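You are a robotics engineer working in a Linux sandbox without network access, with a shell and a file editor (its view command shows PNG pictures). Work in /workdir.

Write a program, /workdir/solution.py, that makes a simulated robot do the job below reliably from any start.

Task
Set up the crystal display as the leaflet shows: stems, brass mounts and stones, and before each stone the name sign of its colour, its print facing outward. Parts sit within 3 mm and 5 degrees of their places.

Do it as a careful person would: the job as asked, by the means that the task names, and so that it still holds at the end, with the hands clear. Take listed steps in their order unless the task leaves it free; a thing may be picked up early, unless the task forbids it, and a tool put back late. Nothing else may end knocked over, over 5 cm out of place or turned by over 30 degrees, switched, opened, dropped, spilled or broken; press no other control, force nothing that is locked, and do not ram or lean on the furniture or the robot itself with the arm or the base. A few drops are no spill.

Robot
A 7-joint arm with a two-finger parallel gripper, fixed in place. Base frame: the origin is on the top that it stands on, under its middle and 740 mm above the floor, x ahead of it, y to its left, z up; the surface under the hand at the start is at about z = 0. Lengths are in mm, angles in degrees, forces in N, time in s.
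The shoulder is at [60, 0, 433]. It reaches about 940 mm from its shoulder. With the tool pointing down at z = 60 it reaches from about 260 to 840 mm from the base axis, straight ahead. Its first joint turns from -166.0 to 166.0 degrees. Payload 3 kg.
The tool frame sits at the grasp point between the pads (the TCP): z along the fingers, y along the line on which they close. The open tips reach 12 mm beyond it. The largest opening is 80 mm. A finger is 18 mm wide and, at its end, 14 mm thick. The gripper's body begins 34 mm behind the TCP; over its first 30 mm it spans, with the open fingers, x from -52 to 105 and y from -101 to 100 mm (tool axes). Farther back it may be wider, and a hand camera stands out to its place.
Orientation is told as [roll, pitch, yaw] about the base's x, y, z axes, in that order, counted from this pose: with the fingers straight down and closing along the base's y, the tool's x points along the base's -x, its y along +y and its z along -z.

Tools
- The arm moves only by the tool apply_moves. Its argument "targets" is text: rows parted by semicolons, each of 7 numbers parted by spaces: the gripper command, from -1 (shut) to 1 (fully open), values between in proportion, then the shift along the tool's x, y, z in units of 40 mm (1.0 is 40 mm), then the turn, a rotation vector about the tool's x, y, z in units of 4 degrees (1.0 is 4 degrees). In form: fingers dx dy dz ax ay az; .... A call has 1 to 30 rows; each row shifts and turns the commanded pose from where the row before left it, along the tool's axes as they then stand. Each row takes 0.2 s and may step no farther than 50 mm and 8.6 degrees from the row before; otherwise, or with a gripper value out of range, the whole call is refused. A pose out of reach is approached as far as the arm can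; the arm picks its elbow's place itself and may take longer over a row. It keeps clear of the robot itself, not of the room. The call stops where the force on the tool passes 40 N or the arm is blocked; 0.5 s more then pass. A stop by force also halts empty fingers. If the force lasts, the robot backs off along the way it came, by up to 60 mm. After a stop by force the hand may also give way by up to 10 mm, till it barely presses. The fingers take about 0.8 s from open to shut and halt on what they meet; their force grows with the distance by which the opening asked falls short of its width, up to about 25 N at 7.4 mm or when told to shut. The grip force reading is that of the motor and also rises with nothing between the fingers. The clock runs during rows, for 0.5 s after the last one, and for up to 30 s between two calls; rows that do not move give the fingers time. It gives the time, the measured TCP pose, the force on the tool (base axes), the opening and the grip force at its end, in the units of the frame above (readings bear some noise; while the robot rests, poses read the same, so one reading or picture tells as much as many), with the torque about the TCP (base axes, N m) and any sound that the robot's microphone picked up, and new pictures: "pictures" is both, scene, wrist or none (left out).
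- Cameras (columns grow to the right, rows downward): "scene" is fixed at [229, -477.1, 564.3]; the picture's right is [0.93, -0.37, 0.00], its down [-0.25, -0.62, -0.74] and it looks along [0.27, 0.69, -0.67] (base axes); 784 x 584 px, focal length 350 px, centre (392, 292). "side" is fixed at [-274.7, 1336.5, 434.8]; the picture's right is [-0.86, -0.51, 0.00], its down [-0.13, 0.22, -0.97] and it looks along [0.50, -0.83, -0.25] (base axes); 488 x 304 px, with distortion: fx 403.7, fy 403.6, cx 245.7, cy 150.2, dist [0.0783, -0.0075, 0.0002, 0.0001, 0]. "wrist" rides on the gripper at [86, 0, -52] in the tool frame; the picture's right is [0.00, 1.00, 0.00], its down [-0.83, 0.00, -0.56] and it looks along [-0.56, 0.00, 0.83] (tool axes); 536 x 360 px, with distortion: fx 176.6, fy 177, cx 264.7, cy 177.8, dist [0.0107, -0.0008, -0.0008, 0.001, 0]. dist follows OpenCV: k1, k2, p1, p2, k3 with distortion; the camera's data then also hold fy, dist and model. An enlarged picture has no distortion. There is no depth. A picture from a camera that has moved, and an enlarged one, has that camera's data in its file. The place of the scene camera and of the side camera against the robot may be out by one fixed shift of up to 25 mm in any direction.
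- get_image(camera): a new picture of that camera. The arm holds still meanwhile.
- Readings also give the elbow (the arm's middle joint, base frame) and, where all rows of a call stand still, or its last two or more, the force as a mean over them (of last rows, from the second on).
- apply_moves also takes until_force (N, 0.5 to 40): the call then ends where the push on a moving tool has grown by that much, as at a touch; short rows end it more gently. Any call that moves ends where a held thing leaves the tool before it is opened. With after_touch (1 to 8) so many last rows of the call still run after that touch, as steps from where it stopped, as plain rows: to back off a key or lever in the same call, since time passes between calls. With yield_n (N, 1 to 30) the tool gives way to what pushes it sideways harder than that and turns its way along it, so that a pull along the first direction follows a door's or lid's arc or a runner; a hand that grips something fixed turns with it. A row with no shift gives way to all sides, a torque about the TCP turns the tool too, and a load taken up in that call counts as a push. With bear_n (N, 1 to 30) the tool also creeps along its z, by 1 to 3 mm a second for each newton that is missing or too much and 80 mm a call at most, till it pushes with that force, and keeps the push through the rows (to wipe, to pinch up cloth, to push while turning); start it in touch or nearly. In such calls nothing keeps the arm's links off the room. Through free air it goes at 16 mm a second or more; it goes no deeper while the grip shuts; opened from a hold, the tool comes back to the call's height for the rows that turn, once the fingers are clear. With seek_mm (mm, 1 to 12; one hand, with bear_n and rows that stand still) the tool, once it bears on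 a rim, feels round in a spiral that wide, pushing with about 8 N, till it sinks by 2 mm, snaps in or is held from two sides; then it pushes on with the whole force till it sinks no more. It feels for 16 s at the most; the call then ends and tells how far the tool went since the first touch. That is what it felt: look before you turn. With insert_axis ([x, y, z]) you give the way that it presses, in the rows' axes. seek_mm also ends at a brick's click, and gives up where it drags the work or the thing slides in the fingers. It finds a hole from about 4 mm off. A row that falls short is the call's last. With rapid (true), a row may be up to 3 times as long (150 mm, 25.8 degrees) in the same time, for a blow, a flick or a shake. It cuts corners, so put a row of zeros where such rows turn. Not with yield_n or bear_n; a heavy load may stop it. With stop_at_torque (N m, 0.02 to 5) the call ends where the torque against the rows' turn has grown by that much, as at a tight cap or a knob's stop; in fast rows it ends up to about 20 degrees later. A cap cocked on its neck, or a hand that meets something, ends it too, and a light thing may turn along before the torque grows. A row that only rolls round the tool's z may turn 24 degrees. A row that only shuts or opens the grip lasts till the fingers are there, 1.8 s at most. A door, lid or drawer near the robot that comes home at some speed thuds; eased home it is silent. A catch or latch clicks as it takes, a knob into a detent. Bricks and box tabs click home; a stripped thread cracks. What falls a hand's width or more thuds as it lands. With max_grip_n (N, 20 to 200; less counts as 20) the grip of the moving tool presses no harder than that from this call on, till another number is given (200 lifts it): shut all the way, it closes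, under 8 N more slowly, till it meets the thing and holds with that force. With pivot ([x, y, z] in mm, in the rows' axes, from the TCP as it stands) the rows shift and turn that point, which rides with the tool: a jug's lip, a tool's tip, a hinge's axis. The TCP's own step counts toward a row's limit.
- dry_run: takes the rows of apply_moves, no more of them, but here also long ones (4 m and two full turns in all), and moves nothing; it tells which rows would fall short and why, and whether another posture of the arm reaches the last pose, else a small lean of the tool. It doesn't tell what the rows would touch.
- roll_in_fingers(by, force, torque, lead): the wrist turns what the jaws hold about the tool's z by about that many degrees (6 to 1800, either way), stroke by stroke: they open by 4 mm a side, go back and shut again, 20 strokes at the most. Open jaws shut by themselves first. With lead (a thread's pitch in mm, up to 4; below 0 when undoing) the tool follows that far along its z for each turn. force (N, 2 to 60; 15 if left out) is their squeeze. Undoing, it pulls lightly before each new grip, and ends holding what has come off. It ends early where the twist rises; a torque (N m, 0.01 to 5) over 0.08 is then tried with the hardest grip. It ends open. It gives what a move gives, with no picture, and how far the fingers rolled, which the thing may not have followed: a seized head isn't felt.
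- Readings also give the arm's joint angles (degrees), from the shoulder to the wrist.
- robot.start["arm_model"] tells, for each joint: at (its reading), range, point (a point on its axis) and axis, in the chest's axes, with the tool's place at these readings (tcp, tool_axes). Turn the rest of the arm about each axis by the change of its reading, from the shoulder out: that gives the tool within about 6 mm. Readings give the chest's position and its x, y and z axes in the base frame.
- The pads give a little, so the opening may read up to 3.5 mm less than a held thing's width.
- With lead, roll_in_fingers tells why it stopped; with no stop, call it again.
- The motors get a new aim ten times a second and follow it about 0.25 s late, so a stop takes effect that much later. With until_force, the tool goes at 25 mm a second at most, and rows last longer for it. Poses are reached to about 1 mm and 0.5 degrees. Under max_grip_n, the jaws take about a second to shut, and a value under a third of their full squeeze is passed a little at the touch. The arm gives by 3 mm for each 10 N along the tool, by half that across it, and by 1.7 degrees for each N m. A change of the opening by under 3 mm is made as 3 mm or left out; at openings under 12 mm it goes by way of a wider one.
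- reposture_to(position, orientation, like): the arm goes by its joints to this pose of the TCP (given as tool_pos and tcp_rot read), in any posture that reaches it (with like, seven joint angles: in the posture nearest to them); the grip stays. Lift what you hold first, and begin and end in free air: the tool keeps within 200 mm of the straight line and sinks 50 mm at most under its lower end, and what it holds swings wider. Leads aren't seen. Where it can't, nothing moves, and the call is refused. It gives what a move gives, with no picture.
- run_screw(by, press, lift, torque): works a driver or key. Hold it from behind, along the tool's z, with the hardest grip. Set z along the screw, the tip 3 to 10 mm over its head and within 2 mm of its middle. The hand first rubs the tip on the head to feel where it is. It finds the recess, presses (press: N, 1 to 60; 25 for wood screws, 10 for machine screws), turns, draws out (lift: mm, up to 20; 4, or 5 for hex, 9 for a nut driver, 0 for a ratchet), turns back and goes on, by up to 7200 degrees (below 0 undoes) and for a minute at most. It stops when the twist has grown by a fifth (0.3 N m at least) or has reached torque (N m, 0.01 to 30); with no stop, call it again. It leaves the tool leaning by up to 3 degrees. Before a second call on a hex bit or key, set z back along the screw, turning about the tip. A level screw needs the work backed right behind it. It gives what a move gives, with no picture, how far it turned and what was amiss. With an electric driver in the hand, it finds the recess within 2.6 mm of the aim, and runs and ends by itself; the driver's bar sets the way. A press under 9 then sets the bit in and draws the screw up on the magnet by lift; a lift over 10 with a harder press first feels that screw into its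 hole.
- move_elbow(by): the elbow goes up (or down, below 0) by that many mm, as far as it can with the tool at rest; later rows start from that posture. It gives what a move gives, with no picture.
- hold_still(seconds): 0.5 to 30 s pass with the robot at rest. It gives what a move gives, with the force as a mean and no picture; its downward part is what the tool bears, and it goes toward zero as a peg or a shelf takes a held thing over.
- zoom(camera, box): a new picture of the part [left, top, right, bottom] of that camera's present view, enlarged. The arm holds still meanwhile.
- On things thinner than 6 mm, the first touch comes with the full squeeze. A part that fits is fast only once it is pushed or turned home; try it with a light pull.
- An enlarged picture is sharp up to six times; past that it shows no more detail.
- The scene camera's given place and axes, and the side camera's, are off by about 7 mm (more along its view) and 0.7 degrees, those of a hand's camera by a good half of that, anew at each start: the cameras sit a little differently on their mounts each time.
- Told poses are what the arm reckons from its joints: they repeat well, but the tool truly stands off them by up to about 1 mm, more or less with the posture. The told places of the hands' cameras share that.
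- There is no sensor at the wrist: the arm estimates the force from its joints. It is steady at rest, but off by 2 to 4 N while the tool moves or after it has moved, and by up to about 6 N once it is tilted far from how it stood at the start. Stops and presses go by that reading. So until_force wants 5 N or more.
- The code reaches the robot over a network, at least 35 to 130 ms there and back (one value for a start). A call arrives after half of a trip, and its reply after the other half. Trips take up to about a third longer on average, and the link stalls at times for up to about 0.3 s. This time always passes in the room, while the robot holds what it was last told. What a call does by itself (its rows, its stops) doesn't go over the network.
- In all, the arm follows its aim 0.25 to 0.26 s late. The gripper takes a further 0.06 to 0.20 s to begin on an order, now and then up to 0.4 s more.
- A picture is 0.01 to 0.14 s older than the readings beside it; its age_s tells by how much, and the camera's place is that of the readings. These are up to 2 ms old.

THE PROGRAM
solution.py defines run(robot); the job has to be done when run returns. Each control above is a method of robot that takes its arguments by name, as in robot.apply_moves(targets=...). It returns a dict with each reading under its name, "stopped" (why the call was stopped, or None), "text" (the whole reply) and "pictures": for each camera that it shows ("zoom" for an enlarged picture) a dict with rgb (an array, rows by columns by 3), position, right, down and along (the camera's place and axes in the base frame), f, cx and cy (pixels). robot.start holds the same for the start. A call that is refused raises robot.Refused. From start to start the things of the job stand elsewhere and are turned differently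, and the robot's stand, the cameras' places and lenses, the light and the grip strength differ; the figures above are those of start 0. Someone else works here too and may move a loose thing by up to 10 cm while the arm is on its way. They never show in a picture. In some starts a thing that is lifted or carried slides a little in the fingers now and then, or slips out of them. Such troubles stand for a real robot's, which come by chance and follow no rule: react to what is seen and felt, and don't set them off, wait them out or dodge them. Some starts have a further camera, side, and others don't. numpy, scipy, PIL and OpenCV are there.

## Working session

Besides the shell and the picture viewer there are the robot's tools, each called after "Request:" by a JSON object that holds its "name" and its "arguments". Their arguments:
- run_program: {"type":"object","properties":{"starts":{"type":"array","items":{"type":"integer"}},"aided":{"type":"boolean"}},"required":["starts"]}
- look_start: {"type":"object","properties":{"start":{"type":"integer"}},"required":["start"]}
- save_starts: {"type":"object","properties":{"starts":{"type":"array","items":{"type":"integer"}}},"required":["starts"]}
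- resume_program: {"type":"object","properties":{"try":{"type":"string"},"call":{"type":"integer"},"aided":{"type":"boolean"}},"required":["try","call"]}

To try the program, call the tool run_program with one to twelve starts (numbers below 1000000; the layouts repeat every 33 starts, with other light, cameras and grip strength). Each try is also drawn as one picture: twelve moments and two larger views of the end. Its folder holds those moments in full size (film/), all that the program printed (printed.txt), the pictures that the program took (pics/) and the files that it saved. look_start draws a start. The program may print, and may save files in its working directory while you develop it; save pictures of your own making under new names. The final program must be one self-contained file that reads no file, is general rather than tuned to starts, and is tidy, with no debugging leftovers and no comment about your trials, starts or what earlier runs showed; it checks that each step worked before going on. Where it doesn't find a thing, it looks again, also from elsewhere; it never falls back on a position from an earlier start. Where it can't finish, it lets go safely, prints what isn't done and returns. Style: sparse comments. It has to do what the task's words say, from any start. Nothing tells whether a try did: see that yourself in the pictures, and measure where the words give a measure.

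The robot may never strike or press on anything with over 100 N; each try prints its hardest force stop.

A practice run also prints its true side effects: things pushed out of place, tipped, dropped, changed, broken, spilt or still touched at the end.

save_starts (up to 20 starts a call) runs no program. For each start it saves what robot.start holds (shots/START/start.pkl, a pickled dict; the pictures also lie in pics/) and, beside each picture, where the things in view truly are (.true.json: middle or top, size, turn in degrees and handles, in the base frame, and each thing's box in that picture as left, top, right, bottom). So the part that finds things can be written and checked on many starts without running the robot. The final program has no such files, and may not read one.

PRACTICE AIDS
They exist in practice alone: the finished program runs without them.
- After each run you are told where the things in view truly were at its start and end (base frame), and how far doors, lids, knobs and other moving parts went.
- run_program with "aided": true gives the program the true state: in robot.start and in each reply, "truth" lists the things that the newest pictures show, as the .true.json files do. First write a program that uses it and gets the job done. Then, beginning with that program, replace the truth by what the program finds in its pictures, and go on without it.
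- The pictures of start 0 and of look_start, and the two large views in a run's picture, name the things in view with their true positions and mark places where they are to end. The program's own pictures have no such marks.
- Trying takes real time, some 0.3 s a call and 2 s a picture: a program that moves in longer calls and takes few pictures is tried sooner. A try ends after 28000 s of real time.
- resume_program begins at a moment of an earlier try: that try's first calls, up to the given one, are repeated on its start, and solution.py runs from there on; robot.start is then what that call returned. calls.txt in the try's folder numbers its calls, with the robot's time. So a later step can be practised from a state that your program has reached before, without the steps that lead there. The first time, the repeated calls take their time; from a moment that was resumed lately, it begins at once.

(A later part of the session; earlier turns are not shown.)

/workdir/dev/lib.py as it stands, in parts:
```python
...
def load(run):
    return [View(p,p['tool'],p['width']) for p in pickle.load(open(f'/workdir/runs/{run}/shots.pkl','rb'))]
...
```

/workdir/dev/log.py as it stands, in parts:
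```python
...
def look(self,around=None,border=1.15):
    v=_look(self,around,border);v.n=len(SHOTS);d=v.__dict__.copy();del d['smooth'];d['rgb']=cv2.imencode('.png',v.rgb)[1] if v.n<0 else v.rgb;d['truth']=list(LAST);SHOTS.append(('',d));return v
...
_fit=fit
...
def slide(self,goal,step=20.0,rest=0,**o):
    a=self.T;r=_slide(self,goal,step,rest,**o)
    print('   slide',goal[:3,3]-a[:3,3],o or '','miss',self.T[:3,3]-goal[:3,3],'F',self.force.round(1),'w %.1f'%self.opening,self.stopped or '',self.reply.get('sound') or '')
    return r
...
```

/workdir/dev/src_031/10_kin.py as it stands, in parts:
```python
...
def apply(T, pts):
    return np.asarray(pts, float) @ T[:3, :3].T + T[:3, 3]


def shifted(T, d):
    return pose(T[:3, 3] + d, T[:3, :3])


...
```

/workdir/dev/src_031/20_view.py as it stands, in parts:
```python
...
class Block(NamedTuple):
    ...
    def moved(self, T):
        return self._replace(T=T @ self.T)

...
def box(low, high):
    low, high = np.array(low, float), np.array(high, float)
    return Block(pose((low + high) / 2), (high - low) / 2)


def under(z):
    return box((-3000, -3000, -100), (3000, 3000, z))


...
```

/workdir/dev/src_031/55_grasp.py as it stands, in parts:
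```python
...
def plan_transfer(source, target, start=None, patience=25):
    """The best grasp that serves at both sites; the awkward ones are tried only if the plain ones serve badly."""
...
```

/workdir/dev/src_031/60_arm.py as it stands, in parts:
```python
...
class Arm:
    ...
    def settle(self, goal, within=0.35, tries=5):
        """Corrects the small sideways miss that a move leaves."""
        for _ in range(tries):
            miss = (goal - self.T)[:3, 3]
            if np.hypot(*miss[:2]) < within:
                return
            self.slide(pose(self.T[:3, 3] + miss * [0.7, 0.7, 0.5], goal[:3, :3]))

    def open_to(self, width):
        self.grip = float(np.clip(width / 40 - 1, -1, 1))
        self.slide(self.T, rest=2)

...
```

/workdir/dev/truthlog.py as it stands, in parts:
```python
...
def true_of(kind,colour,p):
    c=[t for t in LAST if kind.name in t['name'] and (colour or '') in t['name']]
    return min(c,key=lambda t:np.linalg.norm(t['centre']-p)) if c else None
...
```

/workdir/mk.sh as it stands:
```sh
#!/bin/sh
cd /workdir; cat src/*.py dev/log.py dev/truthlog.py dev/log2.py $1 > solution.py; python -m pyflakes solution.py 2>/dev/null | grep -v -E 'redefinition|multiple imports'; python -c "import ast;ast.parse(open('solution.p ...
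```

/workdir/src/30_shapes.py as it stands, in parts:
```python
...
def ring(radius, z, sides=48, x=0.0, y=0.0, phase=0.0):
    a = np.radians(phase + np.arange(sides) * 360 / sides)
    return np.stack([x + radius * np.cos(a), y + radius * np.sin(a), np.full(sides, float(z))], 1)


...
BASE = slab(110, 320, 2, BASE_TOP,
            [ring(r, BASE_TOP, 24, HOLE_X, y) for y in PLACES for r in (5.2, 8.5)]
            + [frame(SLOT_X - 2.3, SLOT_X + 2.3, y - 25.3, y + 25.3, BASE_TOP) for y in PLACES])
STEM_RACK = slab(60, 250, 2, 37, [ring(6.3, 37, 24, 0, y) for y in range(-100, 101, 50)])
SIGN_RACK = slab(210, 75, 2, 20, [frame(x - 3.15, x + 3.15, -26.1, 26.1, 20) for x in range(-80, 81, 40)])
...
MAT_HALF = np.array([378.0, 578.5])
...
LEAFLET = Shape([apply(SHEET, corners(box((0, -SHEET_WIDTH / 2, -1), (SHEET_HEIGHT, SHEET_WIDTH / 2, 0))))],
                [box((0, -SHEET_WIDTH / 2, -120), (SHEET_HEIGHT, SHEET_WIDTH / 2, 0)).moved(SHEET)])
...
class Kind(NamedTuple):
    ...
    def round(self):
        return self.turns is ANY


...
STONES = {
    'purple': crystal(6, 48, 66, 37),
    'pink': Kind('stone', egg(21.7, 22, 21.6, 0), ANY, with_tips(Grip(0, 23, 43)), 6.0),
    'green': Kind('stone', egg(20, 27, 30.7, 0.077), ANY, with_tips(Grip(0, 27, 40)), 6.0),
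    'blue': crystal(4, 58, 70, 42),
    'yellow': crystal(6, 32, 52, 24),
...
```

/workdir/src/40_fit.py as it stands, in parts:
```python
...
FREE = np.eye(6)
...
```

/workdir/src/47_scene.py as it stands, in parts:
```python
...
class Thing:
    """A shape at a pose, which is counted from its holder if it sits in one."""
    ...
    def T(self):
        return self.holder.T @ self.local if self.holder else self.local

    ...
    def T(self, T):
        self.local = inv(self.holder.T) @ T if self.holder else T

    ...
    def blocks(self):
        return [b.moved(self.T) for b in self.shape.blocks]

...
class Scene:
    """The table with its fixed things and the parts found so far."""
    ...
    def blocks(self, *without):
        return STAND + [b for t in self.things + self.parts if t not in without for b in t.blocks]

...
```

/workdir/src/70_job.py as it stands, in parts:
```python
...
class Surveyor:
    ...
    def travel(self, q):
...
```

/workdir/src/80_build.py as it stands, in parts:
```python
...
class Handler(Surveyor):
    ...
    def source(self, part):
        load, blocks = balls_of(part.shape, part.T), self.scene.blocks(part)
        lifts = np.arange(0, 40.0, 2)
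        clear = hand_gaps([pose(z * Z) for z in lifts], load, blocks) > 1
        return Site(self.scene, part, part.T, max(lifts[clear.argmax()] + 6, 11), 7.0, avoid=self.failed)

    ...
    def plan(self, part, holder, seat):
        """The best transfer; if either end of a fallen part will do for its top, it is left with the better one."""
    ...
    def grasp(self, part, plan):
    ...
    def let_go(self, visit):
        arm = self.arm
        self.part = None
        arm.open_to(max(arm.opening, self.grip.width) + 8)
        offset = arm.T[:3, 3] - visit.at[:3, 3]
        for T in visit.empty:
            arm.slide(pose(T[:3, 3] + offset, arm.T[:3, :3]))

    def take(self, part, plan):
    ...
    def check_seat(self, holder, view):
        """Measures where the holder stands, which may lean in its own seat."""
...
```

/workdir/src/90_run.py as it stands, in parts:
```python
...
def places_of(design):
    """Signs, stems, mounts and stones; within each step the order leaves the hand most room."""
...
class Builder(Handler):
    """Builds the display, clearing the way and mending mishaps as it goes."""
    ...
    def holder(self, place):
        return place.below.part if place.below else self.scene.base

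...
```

```bash
cd /workdir && tail -3 runs/036_start184/calls.txt | cut -c1-150; tail -2 runs/036_start177/calls.txt | cut -c1-150; sed -n '/^class Grip/,$p' src/30_shapes.py | cut -c1-150; grep -l "pickle.load" dev/e*.py | tail -3
```

```text
801 1200.0 s zoom
802 1204.7 s apply_moves
803 1204.8 s get_image
824 1160.7 s apply_moves
825 1160.8 s get_image
class Grip(NamedTuple):
    """Where the fingers close: their turn about the part's axis, the spot on the part and its width there.

    The spot lies at pad (across, along) on the fingers; with a drop the part is let go that far above its seat.
    With a roll of 90 degrees they close along the axis."""
    yaw: float
    height: float
    width: float
    cost: float = 0.0
    aside: float = 0.0
    pad: tuple = (0, 0)
    drop: float = 0.0
    roll: float = 0.0

    @property
    def spot(self):
        return turn(Z, self.yaw) @ [self.aside, 0, self.height]

    @property
    def edge_on(self):
        """Whether the wrist camera sees only the rim of the sign that is held."""
        return self.width < 5

    @property
    def perches(self):
        """Whether the fingers may come down on a sign's neighbours before it is home."""
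        return self.drop > 0 and self.width > 20

    def held(self, tilt):
        """The part's pose in the tool, which leans by the tilt about its closing line."""
        R = turn(Z, self.yaw) @ turn(X, self.roll) @ turn(Y, tilt) @ DOWN
        return inv(pose(self.spot - R @ [self.pad[0], 0, self.pad[1]], R))


class Kind(NamedTuple):
    """A sort of part: its shape, the turns that leave it the same, its grips and how deep it sits in its seat."""
    name: str
    shape: Shape
    turns: np.ndarray
    grips: list
    depth: float

    @property
    def round(self):
        return self.turns is ANY


def every(step):
    return np.arange(0, 360, step, dtype=float)


def with_tips(*grips):
    """The grips, also with the part nearer to the fingers' tips and corners."""
    return [g._replace(pad=pad, cost=g.cost + cost) for g in grips
            for pad, cost in (((0, 0), 0), ((0, 6), 1), ((5, 7), 3), ((-5, 7), 3))]


def sign_grips():
    faces = with_tips(*[Grip(90, 28, 4, 2 * (aside != 0), aside) for aside in (0, -17, 17)])
    faces.append(Grip(90, 28, 4, 1.5, pad=(0, 12), drop=6))
    ends = [Grip(0, 28, 50, 2.5), Grip(0, 28, 50, 6, pad=(0, 12), drop=9), Grip(0, 6, 50, 5),
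            Grip(0, 17, 34, 4, roll=90)]
    return [g._replace(yaw=g.yaw + flip) for g in faces + ends for flip in (0, 180)]


def crystal(sides, shoulder, height, grip):
    grips = [Grip(45, grip, 20.9)] if sides == 4 else [Grip(0, grip, 25.6), Grip(90, grip, 29.4, 2.5)]
    return Kind('stone', prism(sides, shoulder, height), every(360 / sides), with_tips(*grips), 6.0)


ANY = every(15)
SIGN = Kind('sign', sign_shape(), every(360), sign_grips(), 9.0)
STEM_LENGTHS = (60, 60, 90, 90, 120)
STEM_GRIPS = {22: 0, 14: 0.3, 5: 1.5, 34: 2.5, 50: 3}
STEMS = {n: Kind('stem', stem_shape(n), ANY, [Grip(0, n - h, 10, c) for h, c in STEM_GRIPS.items() if n - h > 30], 18.0)
         for n in set(STEM_LENGTHS)}
MOUNT = Kind('mount', Shape([lathe([(12, 14), (19.5, 20), (19.5, 26.2)]), lathe([(12, 0), (12, 14)])],
                            [drum(19.5, 18, 26.2), drum(12, 0, 18)], [ring(16.5, 26.2), ring(5.3, 0, 24)[::-1]]),
             ANY, with_tips(Grip(0, 23, 39)) + [Grip(0, 5, 24, 5, pad=(0, 8))], 12.0)
STONES = {
    'purple': crystal(6, 48, 66, 37),
    'pink': Kind('stone', egg(21.7, 22, 21.6, 0), ANY, with_tips(Grip(0, 23, 43)), 6.0),
    'green': Kind('stone', egg(20, 27, 30.7, 0.077), ANY, with_tips(Grip(0, 27, 40)), 6.0),
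    'blue': crystal(4, 58, 70, 42),
    'yellow': crystal(6, 32, 52, 24),
}
LOOSE = [(MOUNT, None)] + [(kind, colour) for colour, kind in STONES.items()]
INVENTORY = LOOSE + LOOSE[:1] * 4 + [(SIGN, colour) for colour in STONES] + [(STEMS[n], None) for n in STEM_LENGTHS]
HUES = {'purple': 280, 'pink': 352, 'green': 140, 'blue': 226, 'yellow': 42}
# How warm and how green each sign's print is against the grey mat; brass is like the last.
TINTS = {'purple': (0.1, -0.75), 'pink': (0.55, -0.5), 'green': (0.2, 0.85), 'blue': (-0.1, -0.25),
         'yellow': (1.5, 0.8)}
```

```bash
cd /workdir && cat > dev/restore.py <<'E'

def restore(B,run):
    d=pickle.load(open('/workdir/runs/%s/shots.pkl'%run,'rb'));sc=d[2];B.arm.error=d[1];del d
    if 'wrist' not in (B.arm.robot.start.get('pictures') or {}): B.arm.robot.start['pictures']=B.arm.robot.get_image(camera='wrist')['pictures']
    S=B.scene=Scene.__new__(Scene);S.table=sc['table'];S.mat=sc['mat']
    S.things=[Thing(s,T) for s,T in zip((LEAFLET,BASE,STEM_RACK,SIGN_RACK),sc['things'])];S.leaflet,S.base,S.stem_rack,S.sign_rack=S.things;S.parts=[]
    S.room=[under(0),box((MAT_HALF[0]+12,-2000,0),(2000,2000,2000)).moved(S.table)]
    B.places=places_of([('purple',60),('pink',90),('green',120),('blue',90),('yellow',60)])
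    for p in B.places:
        p.part=Thing(p.kind.shape,p.seat,p.kind,p.colour,B.holder(p));S.parts.append(p.part)
def column(B,stone,tag,wait=0):
    if wait: B.arm.robot.hold_still(seconds=wait)
    mount=stone.holder;stem=mount.holder;base=B.scene.base
    v=B.arm.look(np.r_[stone.points,stone.middle*[1,1,0]+ring(45,32,8)]);B.check_seat(base,v)
    out=[]
    for p in (stone,mount):
        f=_fit(p.shape,p.home,[v],FREE[:2],(4,4),B.scene.blocks(p),(3,3));out.append(apply(f.T-p.home,p.shape.middle)[:2])
        if p is stone: p.T=f.T
    print('COL',tag,'stone',out[0],'mount',out[1],'true',true_of(stone.kind,stone.colour,stone.middle)['centre'])
E
cat > dev/e45.py <<'E'

def build(self):
    restore(self,'036_start184');arm=self.arm
    stone=next(p for p in self.scene.parts if p.kind is STONES['green'])
    here=self.source(stone);plan=plan_transfer(here,here,arm.q);arm.open_to(60);self.travel(plan.take.q_empty)
    column(self,stone,'start');column(self,stone,'+20s',20)
    def reset(bias,lift):
        held=self.grasp(stone,plan);stone.T=arm.T@held;start=arm.T;goal=shifted(start,-stone.offset+np.r_[bias,0])
        print('COL gripped at',stone.offset,'bias',bias,'lift',lift)
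        arm.slide(goal,step=.7);arm.settle(goal)
        if lift:
            arm.slide(shifted(goal,lift*Z),step=1);arm.settle(shifted(goal,lift*Z));arm.slide(shifted(arm.T,-lift*Z),step=.6,until_force=6)
        stone.T=arm.T@held;print('COL released at',stone.offset,(arm.T-start)[2,3].round(1))
        self.let_go(plan.take);column(self,stone,'after');column(self,stone,'+10s',10);column(self,stone,'+40s',30)
    for bias,lift in (((0,0),0),((0,0),3),((1,0),3),((-1,0),3),((0,1),3),((0,-1),3),((0,0),3),((0,3),0),((0,5),0),((0,-3),0)): reset(bias,lift)
Builder.build=build
E
./mk.sh "dev/restore.py dev/e45.py" && echo built
```

```text
built
```

Request:
{"name": "resume_program", "arguments": {"try": "036_start184", "call": 802, "aided": true}}

```text
start 184: the program ran to its end; ended at 1857 s after 239 calls; force stops 0; side effects: none; picture: runs/037_start184/film.png
truly, at the start (base frame, mm): short brass stem middle [265.0, 315.0, 42.0], turned -45.0 degrees; brass mount middle [185.0, 530.0, 13.0], turned 60.0 degrees; purple amethyst stone middle [678.0, -166.0, 33.0], turned 52.0 degrees; purple name sign middle [571.0, -65.0, 28.0], turned -46.0 degrees; medium brass stem middle [194.0, 385.0, 57.0], turned -45.0 degrees; brass mount middle [170.0, 184.0, 13.0], turned -18.0 degrees; pink rose quartz stone middle [432.0, -213.0, 22.0], turned 22.0 degrees; pink name sign middle [628.0, -9.0, 28.0], turned -46.0 degrees; long brass stem middle [159.0, 421.0, 72.0], turned -45.0 degrees; brass mount middle [65.0, 391.0, 13.0], turned -75.0 degrees; green malachite stone middle [323.0, -199.0, 29.0], turned 130.0 degrees; green name sign middle [514.0, -121.0, 28.0], turned -46.0 degrees; medium brass stem middle [301.0, 279.0, 57.0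], turned -45.0 degrees; brass mount middle [415.0, 497.0, 13.0], turned 30.0 degrees; blue lapis stone middle [612.0, -243.0, 35.0], turned 39.0 degrees; blue name sign middle [599.0, -37.0, 28.0], turned -46.0 degrees
truly, at the end (base frame, mm): short brass stem middle [461.0, -39.0, 44.0], turned -150.0 degrees; brass mount middle [377.0, 46.0, 135.0], turned -15.0 degrees; purple amethyst stone middle [287.0, 137.0, 114.0], turned 75.0 degrees; purple name sign middle [248.0, 99.0, 40.0], turned -45.0 degrees; medium brass stem middle [330.0, 91.0, 59.0], turned -60.0 degrees; brass mount middle [286.0, 136.0, 74.0], turned 42.0 degrees; pink rose quartz stone middle [331.0, 90.0, 133.0], turned 54.0 degrees; pink name sign middle [293.0, 56.0, 40.0], turned -45.0 degrees; long brass stem middle [375.0, 47.0, 74.0], turned -121.0 degrees; brass mount middle [330.0, 91.0, 104.0], turned -3.0 degrees; green malachite stone middle [378.0, 44.0, 170.0], turned 173.0 degrees; green name sign middle [336.0, 12.0, 40.0], turned -45.0 degrees; medium brass stem middle [417.0, 4.0, 59.0], turned -90.0 degrees; brass mount middle [417.0, 3.0, 105.0], turned -55.0 degrees; blue lapis stone middle [417.0, 2.0, 147.0], turned 45.0 degrees; blue name sign middle [381.0, -33.0, 40.0], turned -45.0 degrees
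```

```bash
cd /workdir && grep COL runs/037_start184/printed.txt; cat dev/e45.py; cat dev/restore.py
```

```text
COL start stone [ 1.64 -2.42] mount [ 0.42 -1.87] true [375.0, 45.0, 170.0]
COL +20s stone [ 1.44 -2.65] mount [ 0.45 -2.01] true [375.0, 45.0, 170.0]
COL gripped at [ 0.91  1.76 -0.  ] bias (0, 0) lift 0
COL released at [-0.28 -0.04 -0.  ] 0.0
COL after stone [ 1.24 -2.15] mount [-4.69 -0.17] true [375.0, 46.0, 170.0]
COL +10s stone [ 1.11 -2.17] mount [-4.75 -0.24] true [375.0, 46.0, 170.0]
COL +40s stone [ 1.1  -2.12] mount [-4.8  -0.16] true [375.0, 46.0, 170.0]
COL gripped at [ 0.67  1.66 -0.  ] bias (0, 0) lift 3
COL released at [-0.23  0.26 -0.  ] 0.2
COL after stone [ 1.02 -3.39] mount [ 0.49 -1.94] true [375.0, 45.0, 170.0]
COL +10s stone [ 0.95 -3.18] mount [ 0.33 -1.77] true [375.0, 45.0, 170.0]
COL +40s stone [ 0.99 -3.26] mount [ 0.42 -1.89] true [375.0, 45.0, 170.0]
COL gripped at [ 0.57  1.11 -0.  ] bias (1, 0) lift 3
COL released at [0.97 0.11 0.  ] 0.3
COL after stone [ 0.82 -0.85] mount [-5.23  0.87] true [374.0, 47.0, 170.0]
COL +10s stone [ 0.63 -0.89] mount [-4.83 -0.18] true [374.0, 47.0, 170.0]
COL +40s stone [ 0.6 -0.9] mount [-5.26  0.45] true [374.0, 47.0, 170.0]
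COL gripped at [ 0.45  1.97 -0.  ] bias (-1, 0) lift 3
COL released at [-1.16  0.27  0.  ] 0.5
COL after stone [-0.83 -1.23] mount [-5.15  0.18] true [373.0, 47.0, 170.0]
COL +10s stone [-0.95 -1.16] mount [-5.03 -0.14] true [373.0, 47.0, 170.0]
COL +40s stone [-0.87 -1.15] mount [-4.8  -0.52] true [373.0, 47.0, 170.0]
COL gripped at [-0.44  1.51 -0.  ] bias (0, 1) lift 3
COL released at [-0.34  1.11  0.  ] 0.2
COL after stone [-1.11 -0.28] mount [-5.34  0.41] true [372.0, 48.0, 170.0]
COL +10s stone [-1.16 -0.24] mount [-5.42  0.68] true [372.0, 48.0, 170.0]
COL +40s stone [-1.26 -0.31] mount [-5.4   0.28] true [372.0, 48.0, 170.0]
COL gripped at [-0.75  1.72 -0.  ] bias (0, -1) lift 3
COL released at [-0.54 -1.2   0.  ] 0.1
COL after stone [-0.13 -2.43] mount [-5.05 -0.33] true [373.0, 46.0, 170.0]
COL +10s stone [-0.2  -2.38] mount [-0.01 -1.1 ] true [373.0, 46.0, 170.0]
COL +40s stone [-0.21 -2.39] mount [-0.   -1.12] true [373.0, 46.0, 170.0]
COL gripped at [ 0.09  1.73 -0.  ] bias (0, 0) lift 3
COL released at [ 0.39  0.23 -0.  ] 0.1
COL after stone [ 0.57 -2.13] mount [ 0.2 -1.3] true [374.0, 46.0, 170.0]
COL +10s stone [ 0.5  -2.04] mount [-5.38  0.05] true [374.0, 46.0, 170.0]
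COL +40s stone [ 0.51 -2.09] mount [ 0.11 -1.28] true [374.0, 46.0, 170.0]
COL gripped at [ 0.31  1.23 -0.  ] bias (0, 3) lift 0
COL released at [-0.19  3.02 -0.  ] 0.1
COL after stone [ 0.52 -2.15] mount [-4.81 -0.54] true [374.0, 46.0, 170.0]
COL +10s stone [ 0.54 -2.02] mount [-4.83 -0.28] true [374.0, 46.0, 170.0]
COL +40s stone [ 0.48 -2.05] mount [-4.81 -0.4 ] true [374.0, 46.0, 170.0]
COL gripped at [ 0.28  1.71 -0.  ] bias (0, 5) lift 0
COL released at [ 0.38  5.31 -0.  ] 0.1
COL after stone [6.24 1.62] mount [-1.31  1.13] true [382.0, 49.0, 170.0]
COL +10s stone [6.2  1.57] mount [-1.42  1.1 ] true [382.0, 49.0, 170.0]
COL +40s stone [6.21 1.61] mount [-1.4   1.21] true [382.0, 49.0, 170.0]
COL gripped at [7.99 1.34 0.  ] bias (0, -3) lift 0
COL released at [ 0.09 -2.96  0.  ] 0.2
COL after stone [ 4.87 -3.76] mount [-4.63 -1.58] true [378.0, 44.0, 170.0]
COL +10s stone [ 4.67 -3.72] mount [-4.62 -1.59] true [378.0, 44.0, 170.0]
COL +40s stone [ 4.73 -3.74] mount [-4.62 -1.59] true [378.0, 44.0, 170.0]

def build(self):
    restore(self,'036_start184');arm=self.arm
    stone=next(p for p in self.scene.parts if p.kind is STONES['green'])
    here=self.source(stone);plan=plan_transfer(here,here,arm.q);arm.open_to(60);self.travel(plan.take.q_empty)
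    column(self,stone,'start');column(self,stone,'+20s',20)
    def reset(bias,lift):
        held=self.grasp(stone,plan);stone.T=arm.T@held;start=arm.T;goal=shifted(start,-stone.offset+np.r_[bias,0])
        print('COL gripped at',stone.offset,'bias',bias,'lift',lift)
        arm.slide(goal,step=.7);arm.settle(goal)
        if lift:
            arm.slide(shifted(goal,lift*Z),step=1);arm.settle(shifted(goal,lift*Z));arm.slide(shifted(arm.T,-lift*Z),step=.6,until_force=6)
        stone.T=arm.T@held;print('COL released at',stone.offset,(arm.T-start)[2,3].round(1))
        self.let_go(plan.take);column(self,stone,'after');column(self,stone,'+10s',10);column(self,stone,'+40s',30)
    for bias,lift in (((0,0),0),((0,0),3),((1,0),3),((-1,0),3),((0,1),3),((0,-1),3),((0,0),3),((0,3),0),((0,5),0),((0,-3),0)): reset(bias,lift)
Builder.build=build

def restore(B,run):
    d=pickle.load(open('/workdir/runs/%s/shots.pkl'%run,'rb'));sc=d[2];B.arm.error=d[1];del d
    if 'wrist' not in (B.arm.robot.start.get('pictures') or {}): B.arm.robot.start['pictures']=B.arm.robot.get_image(camera='wrist')['pictures']
    S=B.scene=Scene.__new__(Scene);S.table=sc['table'];S.mat=sc['mat']
    S.things=[Thing(s,T) for s,T in zip((LEAFLET,BASE,STEM_RACK,SIGN_RACK),sc['things'])];S.leaflet,S.base,S.stem_rack,S.sign_rack=S.things;S.parts=[]
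    S.room=[under(0),box((MAT_HALF[0]+12,-2000,0),(2000,2000,2000)).moved(S.table)]
    B.places=places_of([('purple',60),('pink',90),('green',120),('blue',90),('yellow',60)])
    for p in B.places:
        p.part=Thing(p.kind.shape,p.seat,p.kind,p.colour,B.holder(p));S.parts.append(p.part)
def column(B,stone,tag,wait=0):
    if wait: B.arm.robot.hold_still(seconds=wait)
    mount=stone.holder;stem=mount.holder;base=B.scene.base
    v=B.arm.look(np.r_[stone.points,stone.middle*[1,1,0]+ring(45,32,8)]);B.check_seat(base,v)
    out=[]
    for p in (stone,mount):
        f=_fit(p.shape,p.home,[v],FREE[:2],(4,4),B.scene.blocks(p),(3,3));out.append(apply(f.T-p.home,p.shape.middle)[:2])
        if p is stone: p.T=f.T
    print('COL',tag,'stone',out[0],'mount',out[1],'true',true_of(stone.kind,stone.colour,stone.middle)['centre'])
```

```bash
cd /workdir; wc -l src/*.py
```

```text
   161 src/10_kin.py
   129 src/20_view.py
   237 src/30_shapes.py
   161 src/40_fit.py
   108 src/45_layout.py
   345 src/47_scene.py
    37 src/48_leaflet.py
   212 src/50_plan.py
   287 src/55_grasp.py
    81 src/60_arm.py
   377 src/70_job.py
   455 src/80_build.py
   281 src/90_run.py
  2871 total
```

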